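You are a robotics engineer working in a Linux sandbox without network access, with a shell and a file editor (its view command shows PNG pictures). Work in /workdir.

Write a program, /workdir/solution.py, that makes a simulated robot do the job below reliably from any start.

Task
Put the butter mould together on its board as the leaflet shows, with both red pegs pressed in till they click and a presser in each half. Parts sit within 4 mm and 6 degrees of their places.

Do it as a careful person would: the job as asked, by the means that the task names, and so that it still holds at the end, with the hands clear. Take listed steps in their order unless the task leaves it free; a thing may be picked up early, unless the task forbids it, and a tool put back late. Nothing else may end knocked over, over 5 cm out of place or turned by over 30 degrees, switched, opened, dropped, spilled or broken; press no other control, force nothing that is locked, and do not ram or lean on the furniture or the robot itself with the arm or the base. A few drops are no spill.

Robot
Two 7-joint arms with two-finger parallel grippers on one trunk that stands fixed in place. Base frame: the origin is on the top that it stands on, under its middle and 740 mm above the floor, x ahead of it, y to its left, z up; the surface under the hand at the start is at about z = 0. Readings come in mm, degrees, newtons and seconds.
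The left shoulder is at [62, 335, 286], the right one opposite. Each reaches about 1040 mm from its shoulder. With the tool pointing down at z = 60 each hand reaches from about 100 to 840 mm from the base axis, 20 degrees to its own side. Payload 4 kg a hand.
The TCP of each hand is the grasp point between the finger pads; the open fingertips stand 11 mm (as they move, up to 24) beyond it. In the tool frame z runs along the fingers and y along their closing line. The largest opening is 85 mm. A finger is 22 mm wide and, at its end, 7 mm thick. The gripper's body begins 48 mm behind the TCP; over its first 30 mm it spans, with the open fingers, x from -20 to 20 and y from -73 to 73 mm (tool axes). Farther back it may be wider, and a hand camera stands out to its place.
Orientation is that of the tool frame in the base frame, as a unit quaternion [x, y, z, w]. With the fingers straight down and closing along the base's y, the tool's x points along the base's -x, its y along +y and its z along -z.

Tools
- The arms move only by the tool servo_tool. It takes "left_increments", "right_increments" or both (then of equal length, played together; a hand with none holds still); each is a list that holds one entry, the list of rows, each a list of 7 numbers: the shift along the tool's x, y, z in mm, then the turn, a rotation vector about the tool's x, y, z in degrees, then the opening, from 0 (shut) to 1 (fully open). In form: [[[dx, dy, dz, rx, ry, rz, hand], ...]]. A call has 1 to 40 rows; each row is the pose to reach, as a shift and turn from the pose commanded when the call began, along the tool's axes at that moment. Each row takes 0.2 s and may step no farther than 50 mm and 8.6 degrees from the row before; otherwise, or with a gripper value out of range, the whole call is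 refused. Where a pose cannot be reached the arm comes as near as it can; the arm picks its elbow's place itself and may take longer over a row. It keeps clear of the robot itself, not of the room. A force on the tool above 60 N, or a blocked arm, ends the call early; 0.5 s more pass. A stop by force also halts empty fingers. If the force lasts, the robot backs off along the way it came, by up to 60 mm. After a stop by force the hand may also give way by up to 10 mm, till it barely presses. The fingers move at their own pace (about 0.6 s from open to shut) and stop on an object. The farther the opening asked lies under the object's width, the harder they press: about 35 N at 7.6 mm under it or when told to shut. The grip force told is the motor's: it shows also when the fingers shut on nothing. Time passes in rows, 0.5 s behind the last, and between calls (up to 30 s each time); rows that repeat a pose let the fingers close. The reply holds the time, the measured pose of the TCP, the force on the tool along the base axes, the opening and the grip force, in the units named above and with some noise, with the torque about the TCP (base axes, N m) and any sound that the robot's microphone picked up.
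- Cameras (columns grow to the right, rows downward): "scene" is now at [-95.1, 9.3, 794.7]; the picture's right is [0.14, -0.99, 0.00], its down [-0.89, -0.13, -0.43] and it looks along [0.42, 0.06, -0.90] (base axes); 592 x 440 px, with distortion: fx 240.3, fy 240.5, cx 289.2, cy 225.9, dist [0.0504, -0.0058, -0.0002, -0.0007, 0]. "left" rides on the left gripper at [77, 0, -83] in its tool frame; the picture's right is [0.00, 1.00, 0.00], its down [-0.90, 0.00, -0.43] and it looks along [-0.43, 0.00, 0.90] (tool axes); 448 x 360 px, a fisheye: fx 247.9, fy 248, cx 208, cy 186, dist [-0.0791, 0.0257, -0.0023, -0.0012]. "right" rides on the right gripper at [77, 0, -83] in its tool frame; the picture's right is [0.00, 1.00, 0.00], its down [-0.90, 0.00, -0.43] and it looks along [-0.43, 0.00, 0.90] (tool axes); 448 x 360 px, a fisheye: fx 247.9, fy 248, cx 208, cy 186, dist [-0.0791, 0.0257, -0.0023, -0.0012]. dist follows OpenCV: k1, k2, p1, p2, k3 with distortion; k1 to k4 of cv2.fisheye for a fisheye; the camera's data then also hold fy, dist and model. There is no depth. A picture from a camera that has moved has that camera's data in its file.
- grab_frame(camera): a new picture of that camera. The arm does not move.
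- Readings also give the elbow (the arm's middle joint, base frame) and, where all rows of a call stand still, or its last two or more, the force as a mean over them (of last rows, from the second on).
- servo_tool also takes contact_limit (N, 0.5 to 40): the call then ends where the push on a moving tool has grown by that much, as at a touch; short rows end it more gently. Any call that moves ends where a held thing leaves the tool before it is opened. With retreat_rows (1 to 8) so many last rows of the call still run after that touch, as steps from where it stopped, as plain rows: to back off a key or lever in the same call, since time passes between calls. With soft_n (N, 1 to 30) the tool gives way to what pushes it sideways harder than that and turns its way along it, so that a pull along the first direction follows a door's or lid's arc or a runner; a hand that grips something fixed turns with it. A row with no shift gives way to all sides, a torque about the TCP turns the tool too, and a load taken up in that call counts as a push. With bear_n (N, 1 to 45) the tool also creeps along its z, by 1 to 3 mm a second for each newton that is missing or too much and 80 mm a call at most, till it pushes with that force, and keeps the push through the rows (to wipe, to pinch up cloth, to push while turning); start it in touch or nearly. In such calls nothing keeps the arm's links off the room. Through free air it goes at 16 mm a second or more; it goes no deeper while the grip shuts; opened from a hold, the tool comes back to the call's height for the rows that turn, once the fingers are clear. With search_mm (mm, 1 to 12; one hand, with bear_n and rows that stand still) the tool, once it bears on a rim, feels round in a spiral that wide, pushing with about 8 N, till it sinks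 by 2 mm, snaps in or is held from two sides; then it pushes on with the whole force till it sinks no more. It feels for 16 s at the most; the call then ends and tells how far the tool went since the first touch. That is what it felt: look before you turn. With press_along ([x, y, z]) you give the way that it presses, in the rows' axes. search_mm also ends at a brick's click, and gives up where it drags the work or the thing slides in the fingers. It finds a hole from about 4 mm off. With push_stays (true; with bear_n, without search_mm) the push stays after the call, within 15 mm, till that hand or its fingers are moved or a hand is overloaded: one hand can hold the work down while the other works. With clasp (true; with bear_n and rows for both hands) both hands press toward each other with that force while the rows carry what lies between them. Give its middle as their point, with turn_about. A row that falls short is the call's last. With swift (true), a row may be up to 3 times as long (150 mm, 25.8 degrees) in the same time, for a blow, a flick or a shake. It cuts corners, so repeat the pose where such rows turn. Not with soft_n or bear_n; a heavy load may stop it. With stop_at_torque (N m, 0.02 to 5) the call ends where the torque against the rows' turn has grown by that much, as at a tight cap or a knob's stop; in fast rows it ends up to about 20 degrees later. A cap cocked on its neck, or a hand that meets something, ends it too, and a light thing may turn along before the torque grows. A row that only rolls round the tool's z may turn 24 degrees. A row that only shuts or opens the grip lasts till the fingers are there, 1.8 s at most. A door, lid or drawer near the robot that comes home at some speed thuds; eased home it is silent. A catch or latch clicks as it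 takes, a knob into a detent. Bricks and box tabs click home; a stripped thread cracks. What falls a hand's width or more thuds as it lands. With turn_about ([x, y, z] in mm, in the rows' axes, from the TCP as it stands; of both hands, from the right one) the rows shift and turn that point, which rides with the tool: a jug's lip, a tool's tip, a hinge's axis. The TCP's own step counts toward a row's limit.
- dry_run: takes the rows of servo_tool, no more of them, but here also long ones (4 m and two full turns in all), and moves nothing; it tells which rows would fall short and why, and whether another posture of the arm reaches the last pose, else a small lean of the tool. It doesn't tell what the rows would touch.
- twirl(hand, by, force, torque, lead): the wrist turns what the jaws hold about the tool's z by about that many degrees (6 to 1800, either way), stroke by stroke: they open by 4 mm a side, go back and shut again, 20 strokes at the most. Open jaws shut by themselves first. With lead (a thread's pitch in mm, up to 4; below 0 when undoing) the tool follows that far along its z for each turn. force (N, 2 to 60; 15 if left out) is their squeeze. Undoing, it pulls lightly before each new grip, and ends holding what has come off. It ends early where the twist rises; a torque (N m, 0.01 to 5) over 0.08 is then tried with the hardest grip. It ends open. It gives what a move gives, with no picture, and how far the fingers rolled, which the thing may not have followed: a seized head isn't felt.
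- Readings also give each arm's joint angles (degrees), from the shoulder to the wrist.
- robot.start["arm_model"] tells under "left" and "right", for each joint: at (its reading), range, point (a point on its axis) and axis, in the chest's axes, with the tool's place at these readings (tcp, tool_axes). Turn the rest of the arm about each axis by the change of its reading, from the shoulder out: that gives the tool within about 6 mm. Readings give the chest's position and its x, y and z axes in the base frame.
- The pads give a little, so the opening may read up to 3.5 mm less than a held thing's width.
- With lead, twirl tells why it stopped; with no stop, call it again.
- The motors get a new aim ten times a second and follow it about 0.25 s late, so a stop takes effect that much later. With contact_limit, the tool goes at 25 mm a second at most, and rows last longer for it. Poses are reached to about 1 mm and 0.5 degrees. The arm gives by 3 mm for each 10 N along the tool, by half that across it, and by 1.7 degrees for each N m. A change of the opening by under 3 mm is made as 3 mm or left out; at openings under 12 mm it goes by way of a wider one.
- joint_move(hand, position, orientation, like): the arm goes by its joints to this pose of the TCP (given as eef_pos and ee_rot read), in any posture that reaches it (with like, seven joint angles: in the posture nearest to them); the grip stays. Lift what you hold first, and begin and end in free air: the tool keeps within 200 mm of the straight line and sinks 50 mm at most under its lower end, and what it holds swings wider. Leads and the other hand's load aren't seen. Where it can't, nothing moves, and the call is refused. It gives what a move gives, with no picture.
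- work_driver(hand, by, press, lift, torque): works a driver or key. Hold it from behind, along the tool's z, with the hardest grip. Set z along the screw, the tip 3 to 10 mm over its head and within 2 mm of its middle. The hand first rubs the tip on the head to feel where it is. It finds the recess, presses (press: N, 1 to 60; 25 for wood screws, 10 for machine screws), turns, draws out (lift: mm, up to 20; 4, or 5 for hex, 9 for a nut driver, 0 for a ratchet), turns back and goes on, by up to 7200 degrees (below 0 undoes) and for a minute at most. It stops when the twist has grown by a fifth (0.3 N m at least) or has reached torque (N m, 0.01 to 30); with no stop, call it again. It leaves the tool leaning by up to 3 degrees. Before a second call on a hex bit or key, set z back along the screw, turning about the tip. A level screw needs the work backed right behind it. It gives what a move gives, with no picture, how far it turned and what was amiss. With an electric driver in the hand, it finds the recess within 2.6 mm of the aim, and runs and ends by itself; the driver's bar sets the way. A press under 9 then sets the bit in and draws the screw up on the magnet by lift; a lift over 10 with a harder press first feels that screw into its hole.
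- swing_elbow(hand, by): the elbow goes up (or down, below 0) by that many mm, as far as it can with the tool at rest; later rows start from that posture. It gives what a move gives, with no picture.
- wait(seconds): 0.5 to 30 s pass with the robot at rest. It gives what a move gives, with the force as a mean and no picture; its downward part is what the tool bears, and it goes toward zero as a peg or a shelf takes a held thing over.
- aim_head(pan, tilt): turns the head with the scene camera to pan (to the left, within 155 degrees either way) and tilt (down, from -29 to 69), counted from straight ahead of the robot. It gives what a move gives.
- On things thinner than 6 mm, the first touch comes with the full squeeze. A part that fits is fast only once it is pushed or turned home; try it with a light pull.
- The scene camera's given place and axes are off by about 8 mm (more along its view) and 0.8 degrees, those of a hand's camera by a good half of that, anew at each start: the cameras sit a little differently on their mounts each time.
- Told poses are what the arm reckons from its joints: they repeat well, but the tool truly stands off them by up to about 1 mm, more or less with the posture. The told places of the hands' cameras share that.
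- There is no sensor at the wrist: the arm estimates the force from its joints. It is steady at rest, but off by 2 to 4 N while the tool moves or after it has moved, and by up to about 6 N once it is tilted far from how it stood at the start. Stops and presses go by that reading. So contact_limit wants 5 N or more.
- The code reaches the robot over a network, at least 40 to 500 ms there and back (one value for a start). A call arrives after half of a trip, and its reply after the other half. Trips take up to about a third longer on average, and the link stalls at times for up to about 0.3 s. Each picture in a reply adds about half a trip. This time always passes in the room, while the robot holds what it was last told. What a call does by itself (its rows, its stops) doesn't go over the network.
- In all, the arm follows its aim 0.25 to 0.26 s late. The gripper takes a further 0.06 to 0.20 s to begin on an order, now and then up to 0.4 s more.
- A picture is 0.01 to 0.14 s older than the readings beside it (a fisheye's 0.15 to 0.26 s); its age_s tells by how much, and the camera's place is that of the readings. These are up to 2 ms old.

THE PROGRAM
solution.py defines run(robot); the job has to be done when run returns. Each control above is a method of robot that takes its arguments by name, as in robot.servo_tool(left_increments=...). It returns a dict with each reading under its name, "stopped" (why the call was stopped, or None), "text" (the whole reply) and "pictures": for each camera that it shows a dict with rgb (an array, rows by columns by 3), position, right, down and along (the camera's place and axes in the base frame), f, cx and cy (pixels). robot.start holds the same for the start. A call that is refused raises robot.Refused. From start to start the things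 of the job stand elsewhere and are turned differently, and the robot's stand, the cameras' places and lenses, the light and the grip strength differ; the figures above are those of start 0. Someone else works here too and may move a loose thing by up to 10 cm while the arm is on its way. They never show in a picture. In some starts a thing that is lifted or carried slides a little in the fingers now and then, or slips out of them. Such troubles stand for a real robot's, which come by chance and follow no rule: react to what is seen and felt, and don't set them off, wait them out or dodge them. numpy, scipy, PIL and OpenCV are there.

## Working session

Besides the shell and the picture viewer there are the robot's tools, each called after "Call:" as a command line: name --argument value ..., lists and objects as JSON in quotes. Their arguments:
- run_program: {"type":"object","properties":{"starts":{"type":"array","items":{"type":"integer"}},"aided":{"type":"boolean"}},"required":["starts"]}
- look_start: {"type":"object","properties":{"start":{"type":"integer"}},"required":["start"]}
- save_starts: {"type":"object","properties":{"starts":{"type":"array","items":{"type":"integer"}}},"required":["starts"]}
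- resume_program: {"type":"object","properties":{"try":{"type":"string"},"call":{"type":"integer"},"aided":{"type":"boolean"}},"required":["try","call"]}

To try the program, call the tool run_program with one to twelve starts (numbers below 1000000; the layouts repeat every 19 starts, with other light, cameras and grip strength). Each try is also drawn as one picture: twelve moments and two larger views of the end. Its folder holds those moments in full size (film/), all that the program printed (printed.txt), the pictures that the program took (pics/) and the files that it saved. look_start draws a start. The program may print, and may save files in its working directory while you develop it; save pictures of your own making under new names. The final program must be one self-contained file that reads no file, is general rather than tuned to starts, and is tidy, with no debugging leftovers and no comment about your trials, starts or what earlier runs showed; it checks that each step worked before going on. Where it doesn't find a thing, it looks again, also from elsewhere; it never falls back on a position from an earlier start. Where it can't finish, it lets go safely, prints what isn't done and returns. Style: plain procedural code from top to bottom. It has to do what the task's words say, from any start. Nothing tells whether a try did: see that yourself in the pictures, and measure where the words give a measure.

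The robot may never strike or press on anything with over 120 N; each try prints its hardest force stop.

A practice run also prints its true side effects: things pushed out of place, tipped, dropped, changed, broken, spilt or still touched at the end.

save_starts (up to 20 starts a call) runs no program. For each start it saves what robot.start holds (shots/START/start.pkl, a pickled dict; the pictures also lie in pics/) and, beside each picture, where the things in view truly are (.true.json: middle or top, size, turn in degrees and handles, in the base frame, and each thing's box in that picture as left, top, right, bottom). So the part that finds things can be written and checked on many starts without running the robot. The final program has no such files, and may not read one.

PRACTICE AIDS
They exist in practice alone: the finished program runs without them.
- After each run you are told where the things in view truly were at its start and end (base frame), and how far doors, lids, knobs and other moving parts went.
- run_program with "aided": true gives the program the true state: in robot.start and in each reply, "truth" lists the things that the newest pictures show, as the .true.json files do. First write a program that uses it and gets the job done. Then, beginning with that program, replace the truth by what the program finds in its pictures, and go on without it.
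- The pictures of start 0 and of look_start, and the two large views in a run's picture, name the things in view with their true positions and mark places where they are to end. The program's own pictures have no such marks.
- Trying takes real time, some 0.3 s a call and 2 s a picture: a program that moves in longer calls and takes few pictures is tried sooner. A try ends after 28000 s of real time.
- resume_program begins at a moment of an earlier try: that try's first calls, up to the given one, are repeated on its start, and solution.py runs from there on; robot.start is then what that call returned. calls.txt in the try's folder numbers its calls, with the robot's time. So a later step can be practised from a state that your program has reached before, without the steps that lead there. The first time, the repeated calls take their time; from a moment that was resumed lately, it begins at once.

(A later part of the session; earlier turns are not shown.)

```bash
cd /workdir; cat src/e_arms.py src/f_motion.py
```

```text
# ---------------------------------------------------------------- kinematics

def arm_at_zero(start, hand):
    """The arm's joint points, axes and tool pose in the base frame with all joints at zero."""
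    chest, model = pose(start["chest position"], np.array(start["chest axes"], float).T), start["arm_model"][hand]
    points, axes = apply(chest, model["point"]), unit(np.array(model["axis"], float) @ chest[:3, :3].T)
    tool = chest @ pose(model["tcp"], Rotation.from_matrix(np.array(model["tool_axes"], float).T).as_matrix())
    for j in range(7):
        back = pose(points[j]) @ turn(axes[j], -model["at"][j]) @ pose(-points[j])
        points[j + 1:], axes[j + 1:], tool = apply(back, points[j + 1:]), axes[j + 1:] @ back[:3, :3].T, back @ tool
    return dict(points=np.vstack([points, tool[:3, 3]]), axes=axes, rotation=tool[:3, :3],
                limits=np.array(model["range"], float), shoulder=np.r_[points[0, :2], points[1, 2]])


def forward(arm, joints):
    """For rows of joint angles: the joints' points with the TCP, their axes, and the tool's poses."""
    joints = np.radians(np.atleast_2d(joints))
    R = np.tile(np.eye(3), (len(joints), 1, 1))
    points, axes = np.tile(arm["points"], (len(joints), 1, 1)), np.empty((len(joints), 7, 3))
    for j in range(7):
        axes[:, j] = R @ arm["axes"][j]
        R = R @ Rotation.from_rotvec(joints[:, j, None] * arm["axes"][j]).as_matrix()
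        points[:, j + 1] = points[:, j] + R @ (arm["points"][j + 1] - arm["points"][j])
    tools = np.tile(np.eye(4), (len(joints), 1, 1))
    tools[:, :3, :3], tools[:, :3, 3] = R @ arm["rotation"], points[:, 7]
    return points, axes, tools


def joint_room(arm, joints):
    return np.minimum(joints - arm["limits"][:, 0], arm["limits"][:, 1] - joints).min(-1)


def follow(arm, joints, T, rounds=5):
    """The joint angles nearest to these that put the tool at T, and whether they do."""
    joints = np.array(np.atleast_2d(joints), float)
    for k in range(rounds + 1):
        points, axes, tools = forward(arm, joints)
        spin = Rotation.from_matrix(T[:3, :3] @ tools[:, :3, :3].transpose(0, 2, 1)).as_rotvec()
        miss = np.hstack([T[:3, 3] - points[:, 7], 200 * spin])
        if k < rounds:
            J = np.concatenate([np.cross(axes, points[:, 7:] - points[:, :7]), 200 * axes], 2)
            step = J @ np.linalg.solve(J.transpose(0, 2, 1) @ J + 25 * np.eye(6), miss[..., None])
            joints += np.degrees(np.clip(step[..., 0], -0.3, 0.3))
    return joints, np.linalg.norm(miss, axis=1) < 1


def postures(arm, T):
    """Joint angles with the elbow up that put the tool at T, with their costs."""
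    heights = arm["points"][:, 2]
    upper, fore = heights[3] - heights[1], heights[5] - heights[3]
    to_wrist = T[:3, 3] - T[:3, 2] * (heights[7] - heights[5]) - arm["shoulder"]
    span, way = np.linalg.norm(to_wrist), unit(to_wrist)
    bend = (span ** 2 - upper ** 2 - fore ** 2) / (2 * upper * fore)
    if not -0.83 < bend < 0.97:
        return np.zeros((0, 7)), np.zeros(0)
    swivel, up = np.radians([0, -12, 12, -25, 25, -40, 40])[:, None], unit(Z - way * way[2])
    along = (span ** 2 + upper ** 2 - fore ** 2) / (2 * span)
    elbow = way * along + np.sqrt(upper ** 2 - along ** 2) * (np.cos(swivel) * up + np.sin(swivel) * np.cross(way, up))
    hinge = unit(np.cross(elbow, to_wrist))
    links = [np.stack([np.cross(hinge, z), hinge, z], 2) for z in (unit(elbow), unit(to_wrist - elbow))]
    shoulder, wrist = euler_zyz(links[0]), euler_zyz(links[1].transpose(0, 2, 1) @ T[:3, :3] @ arm["rotation"].T)
    backward = np.abs(shoulder[:, 2]) > 90
    shoulder[backward] = shoulder[backward] * (1, -1, 1) + (180, 0, 180)
    joints = np.column_stack([shoulder, np.full(len(wrist), np.degrees(np.arccos(bend))), wrist])
    joints, reached = follow(arm, joints * np.sign(arm["axes"].sum(1)), T, 3)
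    joints = (joints + 180) % 360 - 180
    room = joint_room(arm, joints)
    cost = 0.3 * np.degrees(np.abs(swivel[:, 0])) + 0.05 * np.abs(joints[:, 4]) + 2 * np.maximum(12 - room, 0)
    keep = reached & (room > 3) & (np.abs(joints[:, 4]) < 100)
    return joints[keep], cost[keep]


def euler_zyz(R):
    """Turns about z, y and z that make up each rotation."""
    first, last = np.arctan2(R[:, 1, 2], R[:, 0, 2]), np.arctan2(R[:, 2, 1], -R[:, 2, 0])
    return np.degrees(np.column_stack([first, np.arccos(np.clip(R[:, 2, 2], -1, 1)), last]))


# ---------------------------------------------------------------- clearance
# The moving parts of the robot are balls (x, y, z, radius); what they must miss are posed boxes.

def hand_balls(width):
    tip, y = finger_reach(width), width / 2
    finger = [(x, y + 3.5, tip - 3.5, 3.6) for x in (-7.5, 0, 7.5)]
    finger += [(x, y + 6.5, tip - back, 6.8) for x in (-4.5, 4.5) for back in (13, 22, 31, 40)]
    finger += [(x, y + out, tip - back, 9) for x in (-6, 6) for out, back in ((8, 50), (24, 52))]
    finger += [(x, out, z, 13) for x in (-7, 7) for out, z in ((40 + 0.55 * y, tip - 72), (55 + 0.2 * y, tip - 92))]
    body = [(0, 0, -68, 22), (0, 18, -70, 22), (0, -18, -70, 22), (-44, 0, -96, 20), (-44, 0, -112, 20),
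            (82, 0, -100, 25), (55, 0, -115, 15), (55, 28, -155, 31), (55, -28, -155, 31),
            (0, 0, -115, 42), (0, 0, -160, 42), (0, 0, -205, 42), (0, 0, -250, 45), (0, 0, -300, 52)]
    return np.array(finger + [(x, -y, z, r) for x, y, z, r in finger] + body, float)


def part_balls(kind, T):
    """Small balls that outline a part at a pose."""
    points = SHAPES[kind]["points"]
    points = points[::len(points) // 70 + 1]
    return np.column_stack([apply(T, points), np.full(len(points), 2.0)])


def posed_balls(balls, tools):
    """Balls that ride with the tool, at each of its poses: (pose, ball, 4)."""
    tools = np.reshape(tools, (-1, 4, 4))
    centres = np.einsum("nij,mj->nmi", tools[:, :3, :3], balls[:, :3]) + tools[:, None, :3, 3]
    return np.concatenate([centres, np.broadcast_to(balls[:, 3:], centres.shape[:2] + (1,))], 2)


def lowest(balls):
    return (balls[..., 2] - balls[..., 3]).min(1)


def link_balls(points):
    """Balls along the upper arm and the forearm, from rows of joint points."""
    shares = np.linspace(0.2, 1, 5)[:, None]
    centres = np.concatenate([points[:, None, a] + shares * (points[:, None, b] - points[:, None, a])
                              for a, b in ((1, 3), (3, 5))], 1)
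    return np.concatenate([centres, np.full(centres.shape[:2] + (1,), 52.0)], 2)


def box_clearance(balls, boxes):
    """For each row of balls the least distance to the boxes (pose, low, high); below 0 inside one."""
    least = np.full(len(balls), 300.0)
    for T, low, high in boxes:
        beyond = np.abs(apply(inv(T), balls[..., :3]) - (np.add(low, high)) / 2) - np.subtract(high, low) / 2
        distance = np.linalg.norm(np.maximum(beyond, 0), axis=-1) + np.minimum(beyond.max(-1), 0)
        least = np.minimum(least, (distance - balls[..., 3]).min(1))
    return least


def ball_clearance(balls, others):
    apart = np.linalg.norm(balls[:, :, None, :3] - others[:, :3], axis=-1)
    return (apart - balls[:, :, None, 3] - others[:, 3]).min((1, 2))


def solids(job, skip=()):
    """The shapes and poses of the known things that stand on the table or in the mould."""
    return [(SHAPES[thing["kind"]], thing["pose"]) for thing in job["things"] if not any(thing is t for t in skip)]


def column_balls(arm):
    x, y, z = arm["shoulder"]
    return np.array([(x, y, h, 49) for h in range(15, 230, 30)] + [(x, y, z, 66)], float)


MAST = np.array([(0, 0, 20, 50), (-45, 0, 80, 30), (0, 0, 80, 30), (45, 0, 80, 30), (-95, 0, 795, 80)]
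                + [(-0.176 * z, 0, z, 30) for z in range(110, 800, 35)], float)


def arm_balls(job, hand, joints):
    points, _, tools = forward(job["arms"][hand], joints)
    return np.concatenate([link_balls(points), posed_balls(hand_balls(85.0), tools)], 1)


def tool_clearance(job, tools, balls, skip=()):
    """How far the balls that ride with the tool stay from everything but the arms' moving links."""
    balls = posed_balls(balls, tools)
    things = [(T, low, high) for form, T in solids(job, skip) for low, high in form["hulls"]]
    fixed = np.vstack([MAST] + [column_balls(arm) for arm in job["arms"].values()])
    return np.min([lowest(balls), box_clearance(balls, things),
                   box_clearance(balls, job["room"]), ball_clearance(balls, fixed) - 10], axis=0)


def link_clearance(job, hand, joints):
    balls = link_balls(forward(job["arms"][hand], joints)[0])
    fixed = np.vstack([MAST, column_balls(job["arms"][other(hand)])])
    return np.minimum(box_clearance(balls, job["room"]) - 5, ball_clearance(balls, fixed) - 10)


def other(hand):
    return HANDS[hand == "left"]


def shifted(T, shift):
    return pose(shift) @ T


def spaced(keys):
    """Joint angles from key to key in steps of a few degrees."""
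    path = [keys[0]]
    for a, b in zip(keys, keys[1:]):
        count = int((np.abs(b - a) / (2.5, 2.5, 2.5, 3, 5, 4, 6)).max()) + 1
        path += list(np.linspace(a, b, count + 1)[1:])


def leg(job, hand, start, goal, balls, partner):
    """A clear path of joint angles: direct, else by way of higher and folded postures. None without one."""
    arm = job["arms"][hand]
    ends = forward(arm, [start, goal])[2]
    for height, radius in ((0, 900), (40, 900), (120, 560), (150, 400), (170, 270), (330, 200)):
        keys = [start]
        for joints, T in zip((start, goal), ends):
            out = (T[:3, 3] - arm["shoulder"]) * (1, 1, 0)
            inward = unit(out) * min(radius - np.linalg.norm(out), 0)
            rise = max(height + ends[:, 2, 3].max() * (radius > 600) + 190 * (radius < 600) - T[2, 3], 0) * (height > 0)
            keys.append(follow(arm, joints, shifted(T, inward + rise * Z), 8)[0][0])
        path = spaced(keys + [goal])
        points, _, tools = forward(arm, path)
        riding = posed_balls(balls, tools)
        low = lowest(riding)
        if joint_room(arm, path[1:]).min() < min(2, joint_room(arm, start)) or low.min() < min(SAFE_HEIGHT, low[0], low[-1]) - 8:
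            continue
        clear = np.minimum(tool_clearance(job, tools, balls), link_clearance(job, hand, path))
        if partner is not None:
            clear = np.minimum(clear, ball_clearance(np.concatenate([riding, link_balls(points)], 1), partner) - 10)
        if clear.min() > min(10, clear[0] - 1, max(clear[-1] - 1, 0)):
            return path
    return None


# ---------------------------------------------------------------- moving

DOWN = pose(rotation=np.diag([-1.0, 1.0, -1.0]))


def note(job, reply):
    """Keeps the readings of a reply."""
    for hand in HANDS:
        if hand + "_eef_pos" in reply:
            job["tool"][hand] = pose(reply[hand + "_eef_pos"], Rotation.from_quat(reply[hand + "_ee_rot"]).as_matrix())
            job["joints"][hand] = np.array(reply[hand + "_joint angles"], float)
            job["width"][hand] = float(reply[hand + "_width"])
            job["force"][hand] = np.array(reply[hand + "_ft_force"], float)
    job["clicks"] += bool(re.search("heard:.*(click|snap)", reply["text"]))
    return reply


def rows_through(start, poses, step):
    """The poses of the rows that lead through these poses, none farther than step from the last."""
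    rows, last = [], start
    for k, T in enumerate(poses):
        if k + 1 < len(poses) and near(last, poses[k + 1], step, 7.5):
            continue
        six = twist(inv(last) @ T)
        count = int(max(np.divide(gap(last, T), (step, 7.5)))) + 1
        rows += [last @ untwist(six * (j + 1) / count) for j in range(count)]
        last = T
    return rows


def increments(job, hand, rows):
    start = inv(job["aim"][hand])
    return {hand + "_increments": [[[*map(float, twist(start @ T)), float(job["opening"][hand] / OPEN)] for T in rows]]}


def glide(job, hand, poses, opening=None, step=40.0, rest=1, leeway=5.0, **options):
    """Moves the tool through the poses. Gives why it was stopped, or None. Without servo options it
    is a fault to be stopped, or to end more than the leeway off."""
    if opening is not None:
        job["opening"][hand] = float(np.clip(opening, 0, OPEN))
    rows = rows_through(job["aim"][hand], poses, step)
    rows += rows[-1:] * rest
    while rows:
        count = next((k for k, T in enumerate(rows[:40]) if gap(job["aim"][hand], T)[1] > 150), 40)
        reply = note(job, job["robot"].servo_tool(**increments(job, hand, rows[:count]), **options))
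        aim, tool, rows = rows[:count][-1], job["tool"][hand], rows[count:]
        astray = reply["stopped"] or not near(aim, tool, 5, 3) and "it fell short"
        job["aim"][hand] = aim @ untwist(twist(inv(aim) @ tool) * (1.0 if astray else 0.0 if options else 0.35))
        if not options and (reply["stopped"] or not near(aim, tool, leeway, 0.6 * leeway)):
            raise RuntimeError(f"the {hand} arm didn't get there ({astray})")
        if astray:
            return astray
    return None


def set_opening(job, hand, opening):
    glide(job, hand, [job["aim"][hand]], opening, rest=2, leeway=30.0)


def reachable(job, hand, poses):
    """Asks the robot whether the tool can pass through these poses from where it is."""
    return "short" not in job["robot"].dry_run(**increments(job, hand, poses))["text"]


def move_by_joints(job, hand, joints, T):
    reply = note(job, job["robot"].joint_move(
        hand=hand, position=T[:3, 3].tolist(), orientation=Rotation.from_matrix(T[:3, :3]).as_quat().tolist(),
        like=joints.tolist()))
    job["aim"][hand] = job["tool"][hand]
    if reply["stopped"]:
        raise RuntimeError(f"the {hand} arm was stopped ({reply['stopped']})")


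def riding_balls(job, hand):
    """The hand's balls, with those of what it holds."""
    balls, held = hand_balls(job["width"][hand]), job["held"][hand]
    return np.vstack([balls, part_balls(held["kind"], held["in_hand"])]) if held else balls


def travel(job, hand, T, goal, opening=None, beyond=(), may_park=True):
    """Takes the tool to T in the posture goal along a clear path. The other arm first makes way,
    also for the postures that come beyond."""
    start, balls = job["joints"][hand], riding_balls(job, hand)
    path = route(job, hand, start, goal, balls)
    if path is not None and may_park:
        make_way(job, other(hand), np.vstack([path, *beyond]))
    path = route(job, hand, start, goal, balls, arm_balls(job, other(hand), job["joints"][other(hand)])[0])
    if path is None:
        raise RuntimeError(f"no clear way for the {hand} arm")
    ahead = list(zip(path[1:], list(forward(job["arms"][hand], path)[2][1:-1]) + [T]))
    while ahead:
        count = next((k for k, (_, tool) in enumerate(ahead[:35]) if gap(job["aim"][hand], tool)[1] > 140), 35)
        tools = [tool for _, tool in ahead[:count]]
        if reachable(job, hand, tools):
            glide(job, hand, tools, opening, step=32.0 if job["held"][hand] else 45.0, rest=int(count >= len(ahead)))
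        else:
            count = 10
            move_by_joints(job, hand, *ahead[:count][-1])
        ahead = ahead[count:]
    if np.abs(job["joints"][hand] - goal)[3:].max() > 25:
        move_by_joints(job, hand, goal, T)
    if opening not in (None, job["opening"][hand]):
        set_opening(job, hand, opening)


def station(job, hand, bearing, radius, height, roll):
    """A tool pose about the arm's shoulder, fingers down; bearing counts outward from straight ahead."""
    x, y, _ = job["arms"][hand]["shoulder"]
    return flat(x, y, height, bearing * np.sign(y)) @ flat(radius, 0, 0, 180 + roll) @ DOWN


def best_posture(job, hand, T, balls):
    """The best clear posture with the tool at T, or None."""
    if tool_clearance(job, T, balls)[0] < 10:
        return None
    joints, cost = postures(job["arms"][hand], T)
    if len(joints):
        cost = np.where(link_clearance(job, hand, joints) > 10, cost, np.inf)
    return joints[cost.argmin()] if np.isfinite(cost).any() else None


def route(job, hand, start, goal, balls, partner=None):
    """A clear path of joint angles, if need be by way of a posture near the shoulder. None without one."""
    path = leg(job, hand, start, goal, balls, partner)
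    stations = [station(job, hand, bearing, 230, 300, roll) for bearing in (0, -40, 40, -75, 80) for roll in (0, -90, 90)]
    for T in stations if path is None else []:
        between = best_posture(job, hand, T, balls)
        first = None if between is None else leg(job, hand, start, between, balls, partner)
        second = None if first is None else leg(job, hand, between, goal, balls, partner)
        if second is not None:
            return np.vstack([first, second[1:]])
    return path


def make_way(job, hand, path):
    """Folds this arm away if it is near the joint path that the other arm is going to take."""
    swept = arm_balls(job, other(hand), path[::-1][::len(path) // 12 + 1])
    swept[:, 10:, 3] += 45.0 * bool(job["held"][other(hand)])
    room = lambda joints: min(ball_clearance(swept, arm_balls(job, hand, joints)[0]).min(), 110)
    now, balls, options = job["joints"][hand], riding_balls(job, hand), []
    if room(now) > 60:
        return
    for bearing in range(-75, 151, 25):
        for roll in (-90, 0, 90):
            T = station(job, hand, bearing, 240, 300, roll)
            joints = best_posture(job, hand, T, balls)
            if joints is not None and room(joints) > room(now):
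                options.append((np.abs(joints - now)[[0, 6]] @ (0.1, 0.03) - room(joints), T, joints))
    partner = arm_balls(job, other(hand), job["joints"][other(hand)])[0]
    for _, T, joints in sorted(options, key=lambda option: option[0]):
        if leg(job, hand, now, joints, balls, partner) is not None:
            return travel(job, hand, T, joints, may_park=False)
```

```bash
cd /workdir; cat src/g_survey.py src/h_plan.py
```

```text
# ---------------------------------------------------------------- keeping track of the things
# A thing is a dict with its kind and pose; one that sits in the mould also has its place on the board.

COUNTS = {"board": 1, "plate": 1, "side": 2, "end": 2, "divider": 1, "peg": 2, "presser": 2,
          "rack": 1, "block": 1, "crock": 2}
PARTS = ("board", "plate", "side", "end", "divider", "peg", "presser")
ROUND = ("peg", "crock")
RACKED = {"side": 8.0, "divider": 8.0, "peg": 6.0}  # how high their feet stand in the rack and the peg block
# The turns (rotation vectors) after which a part lies still on a level.
RESTS = {"plate": [(0, 0, 0), (0, 0, 0), (90, 0, 0)], "side": [(0, 0, 0), (90, 0, 0), (90, 0, 0), (180, 0, 0)],
         "end": [(0, 0, 0), (90, 0, 0), (90, 0, 0), (180, 0, 0), (0, 90, 0)], "peg": [(86, 0, 0), (86, 0, 0), (0, 0, 0)],
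         "divider": [(0, 0, 0), (90, 0, 0), (90, 0, 0), (180, 0, 0)], "presser": [(0, 0, 0), (104, 0, 0), (0, 108, 0)]}
CONFIRMED = {"peg": 0.5, "crock": 0.3, "rack": 0.55, "presser": 0.73}
# Slacks for fit_pose: for the board, for a thing whose height and tilt are known, and for one that has fallen.
LEVEL, STANDING, FALLEN = np.array([(20, 20, 1, 0.1, 0.1, 20), (20, 20, 1.5, 0.7, 0.7, 20), (10, 10, 6, 10, 10, 10)])


def view_of(job, camera, picture):
    balls, hiders = [MAST[MAST[:, 2] < 700]], []
    for hand in HANDS:
        links = arm_balls(job, hand, job["joints"][hand])[0]
        balls += [column_balls(job["arms"][hand]), links[:10] if hand == camera else links + (0, 0, 0, 8)]
    told = told_pose(picture)
    if camera in HANDS:
        told = job["tool"][camera] @ job["camera"][camera]
        hiders.append((gripper_outline(job["width"][camera]), job["tool"][camera] @ turn(Y, 90)))
    return make_view(picture, told, job["mount"].get(camera, np.zeros(6)), np.vstack(balls), hiders)


def look(job, hand):
    view = view_of(job, hand, note(job, job["robot"].grab_frame(camera=hand))["pictures"][hand])
    return add_clues(view, bare_wood(view, job["table"], job["wood"].get(hand))[1])


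def find_room(job):
    """Finds the table, the wall behind it and the leaflet before anything moves."""
    robot, pictures = job["robot"], job["robot"].start["pictures"]
    for pan, tilt in ((0, 62), (25, 55), (-25, 55), (None, None)):
        views = {camera: view_of(job, camera, picture) for camera, picture in pictures.items()}
        table = job["table"] = find_table(views["scene"])
        leaflet, quality = find_leaflet([add_clues(view, bare_wood(view, table)[1]) for view in views.values()], table)
        if quality > 0.3:
            break
        if pan is None:
            raise LookupError("the leaflet wasn't found, so it isn't safe to move")
        robot.aim_head(pan=pan, tilt=tilt)
        pictures = {camera: robot.grab_frame(camera=camera)["pictures"][camera] for camera in HANDS + ("scene",)}
    back, side = TABLE / 2 - 8
    job["room"] = [(leaflet, (-223, -12, -8), (223, 178, 308)), (table[0], (back - 30, -3000, -500), (2000, 3000, 2000)),
                   (table[0], (back - 130, side, -500), (2000, 3000, 2000)),
                   (table[0], (back - 130, -3000, -500), (2000, -side, 2000))]


def measure_leaflet(job, views):
    """Where close views confirm the leaflet's edges, the hands may come nearer to it."""
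    leaflet, quality = fit_pose(alone("leaflet"), job["room"][0][0], views, solids(job), np.array([20, 20, 0.3, 0.1, 0.1, 3]),
                                reaches=(10, 7, 4, 3, 2, 1.5))
    if quality > 0.5:
        job["room"][0] = (leaflet, (-215, -3, -8), (215, 178, 305))


def new_job(robot):
    job = dict(robot=robot, arms={hand: arm_at_zero(robot.start, hand) for hand in HANDS}, tool={}, joints={}, width={},
               force={}, clicks=0, things=[], doubted=[], opening=dict.fromkeys(HANDS, OPEN), held=dict.fromkeys(HANDS),
               mount={}, wood={})
    note(job, robot.start)
    job["aim"] = dict(job["tool"])
    job["camera"] = {hand: inv(job["tool"][hand]) @ told_pose(robot.start["pictures"][hand]) for hand in HANDS}
    return job


def of_kind(job, kind):
    return [thing for thing in job["things"] if thing["kind"] == kind]


def board_of(job):
    return of_kind(job, "board")[0]


def symmetries(kind):
    return [turn(Z, angle) for angle in range(0, 360, 30 if kind == "peg" else 180)]


def turned_like(kind, T, model):
    """Of the poses that look the same as T, the one that is turned least from the model."""
    return min((T @ S for S in symmetries(kind)), key=lambda T: gap(T, model)[1])


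def forget(job, thing):
    job["things"] = [t for t in job["things"] if t is not thing]


def missing(job, kind):
    held = [thing for thing in job["held"].values() if thing and thing["kind"] == kind]
    return COUNTS[kind] - len(of_kind(job, kind)) - len(held)


def alone(kind):
    return [(SHAPES[kind], np.eye(4))]


def overlaps(form, T, others):
    """Whether a good part of the shape at T lies within one of the other solids, or of one of them in it."""
    share = lambda a, A, b, B: (box_clearance(np.pad(apply(A, a["body"]), ((0, 0), (0, 1)))[:, None],
                                              [(B, low, high) for low, high in b["hulls"]]) < 0).mean()
    return any(max(share(form, T, *solid), share(*solid, form, T)) > 0.2 for solid in others
               if not (T[2, 2] > 0.97 and "red" in (form["wood"], solid[0]["wood"]) and form["wood"] != solid[0]["wood"]))


def judge(kind, pieces, T, views, others, depths, slack=STANDING, favour=0.0):
    """Fits pieces near T. Gives their pose, and by how much it passes for a thing of that kind (below 0: not)."""
    form = SHAPES[kind]
    T, quality = fit_pose(pieces, T, views, others, slack * (1, 1, 1, 1, 1, kind not in ROUND or T[2, 2] < 0.9))
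    colour = colour_score(form["wood"], posed(T[None], form["body"]), views, depths)[0]
    if (colour < 0.35 and not pieces[1:]) or overlaps(form, T, others):
        return T, -1.0
    return T, quality + favour - CONFIRMED.get(kind, 0.66)


def likely_poses(kind, cells, views, depths, count):
    span = 1 if kind in ROUND else 180
    return [T for z in {RACKED.get(kind, 0.0), RACKED.get(kind, 0.0) * (kind == "peg")}
            for T in search_level(SHAPES[kind], flat(0, 0, z), span, cells, views, depths, count)]


def find_missing(job, views, kinds):
    """Adds the things that the views show and that aren't known yet, the surest first."""
    cells = cells_in(job["table"], 5.0)
    for _ in range(3):
        known, found = solids(job), []
        depths = [depth_image(view, known) for view in views]
        for kind in [kind for kind in kinds if missing(job, kind)]:
            found += [(kind, *judge(kind, alone(kind), T, views, known, depths))
                      for T in likely_poses(kind, cells, views, depths, 3 + missing(job, kind))]
        for kind, T, margin in sorted(found, key=lambda candidate: -candidate[2]):
            if margin > 0 and missing(job, kind) and not overlaps(SHAPES[kind], T, solids(job)):
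                job["things"].append(dict(kind=kind, pose=T))
        if len(job["things"]) == len(known):
            return


def visit_station(job, hands, cells, interest):
    """Takes pictures from over the spot where most is to be seen. Gives the hand, and the views."""
    spots = [(hand, bearing, radius) for hand in hands for bearing in range(-60, 121, 15) for radius in (270, 380, 490)]
    gain = lambda spot: interest @ np.exp(-(np.linalg.norm(cells - station(job, *spot, 0, 0)[:3, 3], axis=1) / 300) ** 4)
    for hand, bearing, radius in sorted(spots, key=gain, reverse=True):
        stops = [(radius, 280, -90), (radius + 50, 175, 0), (radius, 280, 90)][::2 if hand in job["wood"] else 1]
        tools = [station(job, hand, bearing, *stop) for stop in stops]
        balls, now = riding_balls(job, hand), job["joints"][hand]
        goals = [best_posture(job, hand, T, balls) for T in tools]
        if any(goal is None for goal in goals):
            continue
        order = 1 if abs(goals[0][6] - now[6]) < abs(goals[-1][6] - now[6]) else -1
        if route(job, hand, now, goals[::order][0], balls) is not None:
            views = []
            for T, goal in list(zip(tools, goals))[::order]:
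                travel(job, hand, T, goal, OPEN)
                views.append(look(job, hand))
            return hand, views
    raise RuntimeError("there is no clear place to look from")


def tour(job, focus, spread):
    """Looks from one spot after another, first near the focus. Yields the latest views once both cameras are calibrated."""
    cells = cells_in(job["table"], 40.0)
    cells = cells[cells[:, 0] > -60]
    interest = 0.03 + np.exp(-(np.linalg.norm((cells - focus)[:, :2], axis=1) / spread) ** 2)
    views = {hand: [] for hand in HANDS}
    for _ in range(10):
        free = [hand for hand in HANDS if not job["held"][hand]]
        hand, new = visit_station(job, [hand for hand in free if hand not in job["wood"]] or free, cells, interest)
        views[hand] += new
        for view in new:
            interest = interest * (1 - 0.5 * np.minimum(sighted(view, depth_image(view, []), cells)[1], 1.4))
        if hand not in job["wood"] and len(views[hand]) > len(new):
            job["mount"][hand], agreeing = find_mount(views[hand], job["table"])
            if agreeing > (300 if len(views[hand]) < 8 else 60):
                job["wood"][hand] = np.median([bare_wood(view, job["table"])[1] for view in views[hand]], axis=0)
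        if len(job["wood"]) == len(HANDS):
            yield views["left"][-6:] + views["right"][-6:]


def survey(job):
    """Looks over the table till all the parts are known."""
    for views in tour(job, apply(job["table"][0], (-30, 0, 0)), 600):
        find_missing(job, views, PARTS + ("block", "crock"))
        if not any(missing(job, kind) for kind in PARTS):
            find_missing(job, views, ("rack",))
            return measure_leaflet(job, views)
    raise LookupError("not found: " + ", ".join(kind for kind in PARTS if missing(job, kind)))


def group_of(job, thing):
    """A thing with those that go where it goes, and their shapes and poses in its frame."""
    riders = [t for t in job["things"] if "place" in t] if thing["kind"] == "board" else []
    return [thing] + riders, alone(thing["kind"]) + [(SHAPES[t["kind"]], t["place"]) for t in riders]


def rider_at(job, kind, place):
    return next((t for t in of_kind(job, kind) if "place" in t and np.hypot(*(t["place"] - place)[:2, 3]) < 5), None)


def is_seated(job, thing, seat, views):
    """Whether the views show a part in its seat, or not clearly off it."""
    kind, wanted, others = thing["kind"], board_of(job)["pose"] @ seat, solids(job, [thing])
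    slack, points = np.array([3, 3, 3, 2, 2, 3 * (kind != "peg")]), SHAPES[kind]["points"]
    (_, seated), (T, free) = [fit_pose(alone(kind), wanted, views, others, share * slack) for share in (0.1, 1)]
    return seated > max(0.45, free - 0.05) or (free > 0.5 and np.abs(apply(inv(wanted) @ T, points) - points).max() < 4)


def relocate(job, thing, views, cells=None):
    """Fits a thing anew where it was, or else nearby or over the cells. False if the views don't show it."""
    (group, pieces), kind, old = group_of(job, thing), thing["kind"], thing["pose"]
    others, slack = solids(job, group), STANDING if old[2, 2] > 0.99 else 0.3 * FALLEN
    if kind == "board":
        old, slack = flat(*old[:2, 3], 0, yaw_of(old)), LEVEL
    depths = [depth_image(view, others) for view in views]
    T, margin = judge(kind, pieces, old, views, others, depths, slack)
    fits = [(T, margin + 0.12 * near(T, old, 5, 3))]
    if fits[0][1] < 0.1 and old[2, 2] > 0.99:
        groups = [pieces, pieces[:1]] if pieces[1:] and cells is not None else [pieces]
        cells = cells_in((flat(*old[:2, 3]), (-130, -130), (130, 130)), 4.0) if cells is None else cells
        fits += [judge(kind, some, turned_like(kind, T, old), views, others, depths, slack)
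                 for T in likely_poses(kind, cells, views, depths, 4) for some in groups]
    T, margin = max(fits, key=lambda fit: fit[1])
    if margin < 0:
        return False
    thing["pose"] = T
    for rider in group[1:]:
        rider["pose"] = T @ rider["place"]
    return True


def seats_of(job, kind):
    return [place for k, places in STEPS if k == kind for place in places if not rider_at(job, kind, place)]


def find_fallen(job, kind, views, cells, least):
    """Looks for a part upright, in its seats and anyhow over the cells. It is added if it passes by the
    least margin, and two views show it."""
    form, others, board = SHAPES[kind], solids(job), board_of(job)["pose"]
    depths = [depth_image(view, others) for view in views]
    twin = turn(Z, 90) if kind == "presser" else pose(form["middle"]) @ turn(X, 180) @ pose(-form["middle"])
    poses = search_fallen(form, RESTS[kind], cells, views, others, 8)
    poses += [T @ twin for T in poses[:4]]
    poses += [shifted(board @ seat, rise * Z) for seat in seats_of(job, kind) for rise in range(0, 45, 7)]
    fits = [judge(kind, alone(kind), T, views, others, depths, FALLEN) for T in poses]
    fits += [judge(kind, alone(kind), T, views, others, depths, favour=0.03) for T in likely_poses(kind, cells, views, depths, 3)]
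    for T, margin in sorted(fits, key=lambda fit: -fit[1]):
        if margin > least and sum(fit_pose(alone(kind), T, [view], others, np.full(6, 0.3))[1] > 0.5 for view in views) > 1:
            job["things"].append(dict(kind=kind, pose=T @ twin if kind == "plate" and T[2, 2] < 0 else T))
            adopt(job, job["things"][-1], views)
            return True
    return False


def adopt(job, thing, views):
    """A part that is found in a seat belongs to the mould; a peg may still stand over its seat."""
    board, kind = board_of(job)["pose"], thing["kind"]
    for place in seats_of(job, kind):
        seat = turned_like(kind, place, inv(board) @ thing["pose"])
        seat = shifted(seat, np.clip((thing["pose"] - board @ seat)[2, 3], 0, 52) * Z * (kind == "peg"))
        if near(board @ seat, thing["pose"], 6, 20) and (kind == "peg" or is_seated(job, thing, seat, views)):
            thing.update(place=seat, pose=board @ seat, locked=kind != "peg")


def cells_near(job, point, radius):
    cells = cells_in(job["table"], 5.0)
    return cells[np.linalg.norm((cells - point)[:, :2], axis=1) < radius]


def check_around(job, point, views):
    """Fits the things near a point anew, and looks for the parts that have been knocked out of their places."""
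    pegged = any(peg.get("locked") for peg in of_kind(job, "peg"))
    for thing in [t for t in job["things"] if np.linalg.norm((t["pose"][:3, 3] - point)[:2]) < 200]:
        if pegged and thing.get("locked") and thing["kind"] not in ("divider", "presser"):
            continue
        there = is_seated(job, thing, thing["place"], views) if "place" in thing else relocate(job, thing, views)
        if not there and thing["kind"] in PARTS[1:]:
            forget(job, thing)
            if not find_fallen(job, thing["kind"], views, cells_near(job, thing["pose"][:3, 3], 150), 0.05):
                job["things"].append(thing)


def look_again(job, thing):
    """Looks for a thing from over its last place, and else on the whole table. What is round it is checked too."""
    point, kind = thing["pose"][:3, 3], thing["kind"]
    if kind != "board":
        forget(job, thing)
    stations = tour(job, point, 120)
    next(stations)
    for count, views in enumerate(stations):
        cells = cells_near(job, point, 250 * (count + 1))
        if kind == "board":
            if relocate(job, thing, views, cells):
                return check_around(job, thing["pose"][:3, 3], views)
            continue
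        if count == 0:
            check_around(job, point, views)
        if not missing(job, kind) or find_fallen(job, kind, views, cells, -0.03 * min(count, 3)):
            return
    raise LookupError(f"the {kind} wasn't found")


# ---------------------------------------------------------------- choosing the grip
# A grip is a dict with the tool's pose in the part's frame, the width between the fingers and a cost.

# To set a part in: its width, the lowest that the fingertips go, where along it they may be, and the
# directions in which they may close (0 is across the part).
GRIPS = {"plate": (51.0, 2.5, (0,), (0, 180)), "side": (12.0, 26.0, (-18, 18), (0, 180)),
         "end": (22.0, 29.0, (0,), (0, 180)), "divider": (10.0, 17.0, (0,), (0, 180)),
         "peg": (18.0, 70.5, (0,), range(0, 360, 30)), "presser": (24.0, 47.0, (0,), range(0, 360, 45))}
# To pick it up however it lies: a point between the pads, their closing line (None on a round piece) and the width.
PINCHES = {
    "plate": [((x, 0, 7.5), Y, 51) for x in (-45, -25, 0, 25, 45)]
    + [((x, y, 7.5), Z, 15) for x in (-48, 48) for y in (-13, 13)],
    "side": [((x, 0, 28), Z, 56) for x in (-50, -35, -20, 20, 35, 50)]
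    + [((x, 0, z), Y, 12) for x in (-50, -22, 22, 50) for z in (12, 44)] + [((x, 0, 15), Y, 12) for x in (-88, 88)],
    "end": [((x, 0, 28), Z, 56) for x in (-46, 46)] + [((x, 0, z), Y, 22) for x in (-45, 45) for z in (12, 44)]
    + [((0, 0, 12), Y, 22)],
    "divider": [((x, 0, 20.5), Z, 41) for x in (-46, 46)] + [((x, 0, z), Y, 10) for x in (-45, 45) for z in (10, 30)]
    + [((0, 0, 10), Y, 10)],
    "peg": [((0, 0, z), None, 8) for z in (10, 25, 40)] + [((0, 0, 77), None, 18)],
    "presser": [((0, y, 7), X, 57) for y in (-13, 0, 13)] + [((x, 0, 7), Y, 50) for x in (-16, 0, 16)]
    + [((x, y, 7), Z, 14) for x, y in ((-21, 0), (21, 0), (0, -19), (0, 19))] + [((0, 0, 56), None, 24)],
}
LEANS = (0, 14, -14, 27, -27, 38, -38)
SPARE = 12.0  # how much wider than a part the fingers open
DRAWN_BACK = 75.0  # how far a hand stays back before it takes a part from the other
ROUNDABOUT = 200.0  # the cost of a grip that has to be changed once more


def grip_at(tips, closing, up, lean, width, cost=0.0):
    """The grip whose fingers come down as far as the point tips, leaning about their closing line."""
    height = 12 * np.cos(np.radians(lean)) + 11 * np.sin(np.radians(abs(lean)))
    frame = pose(tips + height * up, np.column_stack([np.cross(closing, up), closing, up]))
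    return dict(pose=frame @ DOWN @ turn(Y, lean) @ pose((0, 0, 12 - finger_reach(width))), width=width,
                cost=cost + 0.7 * abs(lean))


def seating_grips(kind):
    width, tips, places, spins = GRIPS[kind]
    return [grip_at(x * X + tips * Z, turn(Z, spin)[:3, 1], Z, lean, width) for lean in LEANS for x in places for spin in spins]


def pressing_grips():
    """The shut fingertips, or their lower edge, on a peg's head."""
    return [dict(pose=flat(0, 0, SHAPES["peg"]["high"][2], spin) @ DOWN @ turn(Y, lean)
                 @ pose((9 * np.sign(lean), 0, -finger_reach(0))), width=0.0, cost=1.5 * abs(lean))
            for lean in LEANS for spin in range(0, 360, 30)]


def way_up(tool):
    """The shift for each mm of rise that doesn't move the fingers along their closing line."""
    up = Z - tool[:3, 1] * tool[2, 1]
    return up / max(up[2], 0.01)


def pinches(job, thing):
    """The grips that come from above to a thing as it lies, each as deep as there is room."""
    T, form, found = thing["pose"], SHAPES[thing["kind"]], []
    for point, line, width in PINCHES[thing["kind"]]:
        line = unit(np.cross(Z, T[2, :3] + 1e-6 * X)) if line is None else line
        up = unit(T[2, :3] - line * (line @ T[2, :3]))
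        for closing, lean in [(way * line, lean) for way in (-1, 1) for lean in LEANS if abs(line @ T[2, :3]) < 0.8]:
            for depth in (12, 9, 6.5, 4.5, 3, 2):
                grip = grip_at(point - depth * up, closing, up, lean, width, 17 - depth + 30 * abs(line @ T[2, :3]))
                tools, balls = [T @ shifted(grip["pose"], rise * up) for rise in (0, 12, 25, 45)], hand_balls(width + SPARE)
                if box_clearance(posed_balls(balls, tools), [(T, *hull) for hull in form["hulls"]]).min() > 1 \
                        and tool_clearance(job, tools[0], np.vstack([balls, hand_balls(width)]), [thing])[0] > 1.5:
                    found.append(grip)
                    break
    return found


def access(job, hand, kind, T, grip, skip=(), least=1.5):
    """How the hand comes down to hold a part that is at T: a dict with the cost, the pose over it
    and the postures there and at the part. None if it can't."""
    arm, tool, width = job["arms"][hand], T @ grip["pose"], grip["width"]
    joints, cost = postures(arm, tool) if tool[2, 2] < -0.55 else ([], [])
    if not len(joints):
        return None
    load, balls = part_balls(kind, inv(grip["pose"])), np.vstack([hand_balls(width), hand_balls(width + SPARE)])
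    rise = SAFE_HEIGHT + 5 - lowest(posed_balls(np.vstack([load, balls]), tool))[0]
    tools = np.array([shifted(tool, height * way_up(tool)) for height in (0, 10, 25, 50, 80, rise)])
    clear = tool_clearance(job, tools, balls, skip)
    if clear.min() < least or min(clear[-1], tool_clearance(job, tools[-1], load, skip)[0]) < 4:
        return None
    above, reached = follow(arm, joints, tools[-1], 8)
    room = np.minimum(link_clearance(job, hand, joints), link_clearance(job, hand, above))
    cost = cost + 2 * np.maximum(12 - joint_room(arm, above), 0) + np.maximum(40 - np.minimum(joints, above)[:, 3], 0)
    cost = np.where(reached & (room > 10) & (joint_room(arm, above) > 3), cost + 2 * max(9 - clear.min(), 0), np.inf)
    best = cost.argmin()
    return dict(cost=cost[best], over=tools[-1], above=above[best], below=joints[best]) if cost[best] < np.inf else None


def delivery(job, hand, kind, targets, grip, skip=()):
    """The access to the target that is easiest to come to with this grip, with that target; its cost is infinite without one."""
    best, now = dict(cost=np.inf), job["joints"][hand][6] if job["held"][hand] else 0.0
    for T in targets if (targets[0] @ grip["pose"])[2, 2] < -0.7 else []:
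        way = access(job, hand, kind, T, grip, skip, -4.0 if job["held"][hand] else 1.5)
        if way:
            best = min(best, dict(way, target=T, cost=way["cost"] + 0.02 * abs(way["above"][6] - now)), key=cost_of)
    return best


def cost_of(option):
    return option["cost"]


def best_plan(job, thing, grips, onward=lambda hand, grip: 0.0):
    """The access to a thing, with its hand and grip, that costs least, counting what it costs to go on from there."""
    best = dict(cost=np.inf)
    for grip in sorted(grips, key=cost_of):
        for hand in HANDS:
            way = grip["cost"] + 4 < best["cost"] and access(job, hand, thing["kind"], thing["pose"], grip, [thing])
            if way and grip["cost"] + way["cost"] + 1 < best["cost"]:
                best = min(best, dict(way, thing=thing, hand=hand, grip=grip,
                                      cost=grip["cost"] + way["cost"] + onward(hand, grip)), key=cost_of)
    return best


def direct_plan(job, thing, targets):
    return best_plan(job, thing, seating_grips(thing["kind"]),
                     lambda hand, grip: delivery(job, hand, thing["kind"], targets, grip, [thing])["cost"])


def takers(job, hand, kind, targets, skip=()):
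    """The grips with which this hand may take a part over, at a high cost if it then can't bring it to a target."""
    return [dict(grip, cost=grip["cost"] + min(delivery(job, hand, kind, targets, grip, skip)["cost"], ROUNDABOUT))
            for grip in seating_grips(kind)]


def beside(grip, others):
    """Those of the other grips that leave room for a hand with this one, the best first."""
    swept = lambda grip: posed_balls(hand_balls(grip["width"] + SPARE),
                                     [grip["pose"] @ pose(-back * Z) for back in (0, 30)]).reshape(1, -1, 4)
    rooms = [ball_clearance(swept(second), swept(grip)[0])[0] for second in others]
    return sorted([dict(second, cost=second["cost"] + 4 * max(25 - room, 0)) for second, room in zip(others, rooms)
                   if room > 5], key=cost_of)


def fallen_plan(job, thing, targets):
    """A plan that picks a thing up anyhow, so that it can be brought to a target or else given to the other hand."""
    kind = thing["kind"]
    seconds = {hand: takers(job, other(hand), kind, targets, [thing]) for hand in HANDS}
    return best_plan(job, thing, seating_grips(kind) + pinches(job, thing), lambda hand, grip: min(
        [delivery(job, hand, kind, targets, grip, [thing])["cost"]] + [50 + second["cost"] for second in beside(grip, seconds[hand])]))


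def meeting(job, grips):
    """Where a part can be held so that each hand has its grip on it. Gives the part's pose, and each
    arm's postures there and drawn back; None without such a place."""
    tools = [grips[hand]["pose"] for hand in HANDS]
    wrists, middle = [apply(T, -250 * Z) for T in tools], (tools[0] + tools[1])[:3, 3] / 2
    across = unit(wrists[0] - wrists[1])
    ahead = unit(np.cross(across, (wrists[0] + wrists[1]) / 2 - middle + (0.1, 0.2, 0.3)))
    frame = pose(middle, np.column_stack([ahead, across, np.cross(ahead, across)]))
    board = board_of(job)["pose"][:2, 3]
    spots = [(x, y, z, yaw, pitch) for x in (250, 330, 410, 490) for y in (-160, -80, 0, 80, 160) for z in (190, 240, 300, 380)
             for yaw in (0, -30, 30) for pitch in (0, -30, -60, -90, 30, 90, 180)]
    spots.sort(key=lambda s: s[2] + 0.3 * abs(s[0] - 370) + 0.3 * abs(s[1]) + abs(s[3]) + 0.7 * abs(s[4])
               + max(200 - np.hypot(*(board - s[:2])), 0))
    for x, y, z, yaw, pitch in spots[:900]:
        T, goals = flat(x, y, z, yaw) @ turn(Y, pitch) @ inv(frame), {}
        for hand in HANDS:
            tool, balls = T @ grips[hand]["pose"], riding_balls(job, hand)
            there = best_posture(job, hand, tool, balls) if lowest(posed_balls(balls, tool))[0] > SAFE_HEIGHT - 10 else None
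            if there is not None:
                back, reached = follow(job["arms"][hand], there, tool @ pose(-DRAWN_BACK * Z), 8)
                if reached[0] and joint_room(job["arms"][hand], np.vstack([there, back])).min() > 8 \
                        and best_posture(job, hand, tool @ pose(-DRAWN_BACK * Z), hand_balls(OPEN)) is not None:
                    goals[hand] = there, back[0]
            if hand not in goals:
                break
        else:
            left, right = [arm_balls(job, hand, goals[hand][0]) for hand in HANDS]
            if min(ball_clearance(left[:, :10], right[0]), ball_clearance(right[:, :10], left[0])) > 30:
                return T, goals
    return None


def free_spots(job, kind):
    """Clear places on the table, those nearest to the middle first."""
    cells = cells_in(job["table"], 30.0)
    balls = np.column_stack([cells + 10 * Z, np.full(len(cells), SHAPES[kind]["radius"] + 15)])[:, None]
    boxes = job["room"] + [(T, form["low"], form["high"]) for form, T in solids(job)]
    fixed = np.vstack([MAST] + [column_balls(arm) for arm in job["arms"].values()])
    cells = cells[(box_clearance(balls, boxes) > 0) & (ball_clearance(balls, fixed) > 20) & inside(job["table"], cells, 130)]
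    return cells[np.argsort(np.linalg.norm(cells - (300, 0, 0), axis=1))][:90:3]
```

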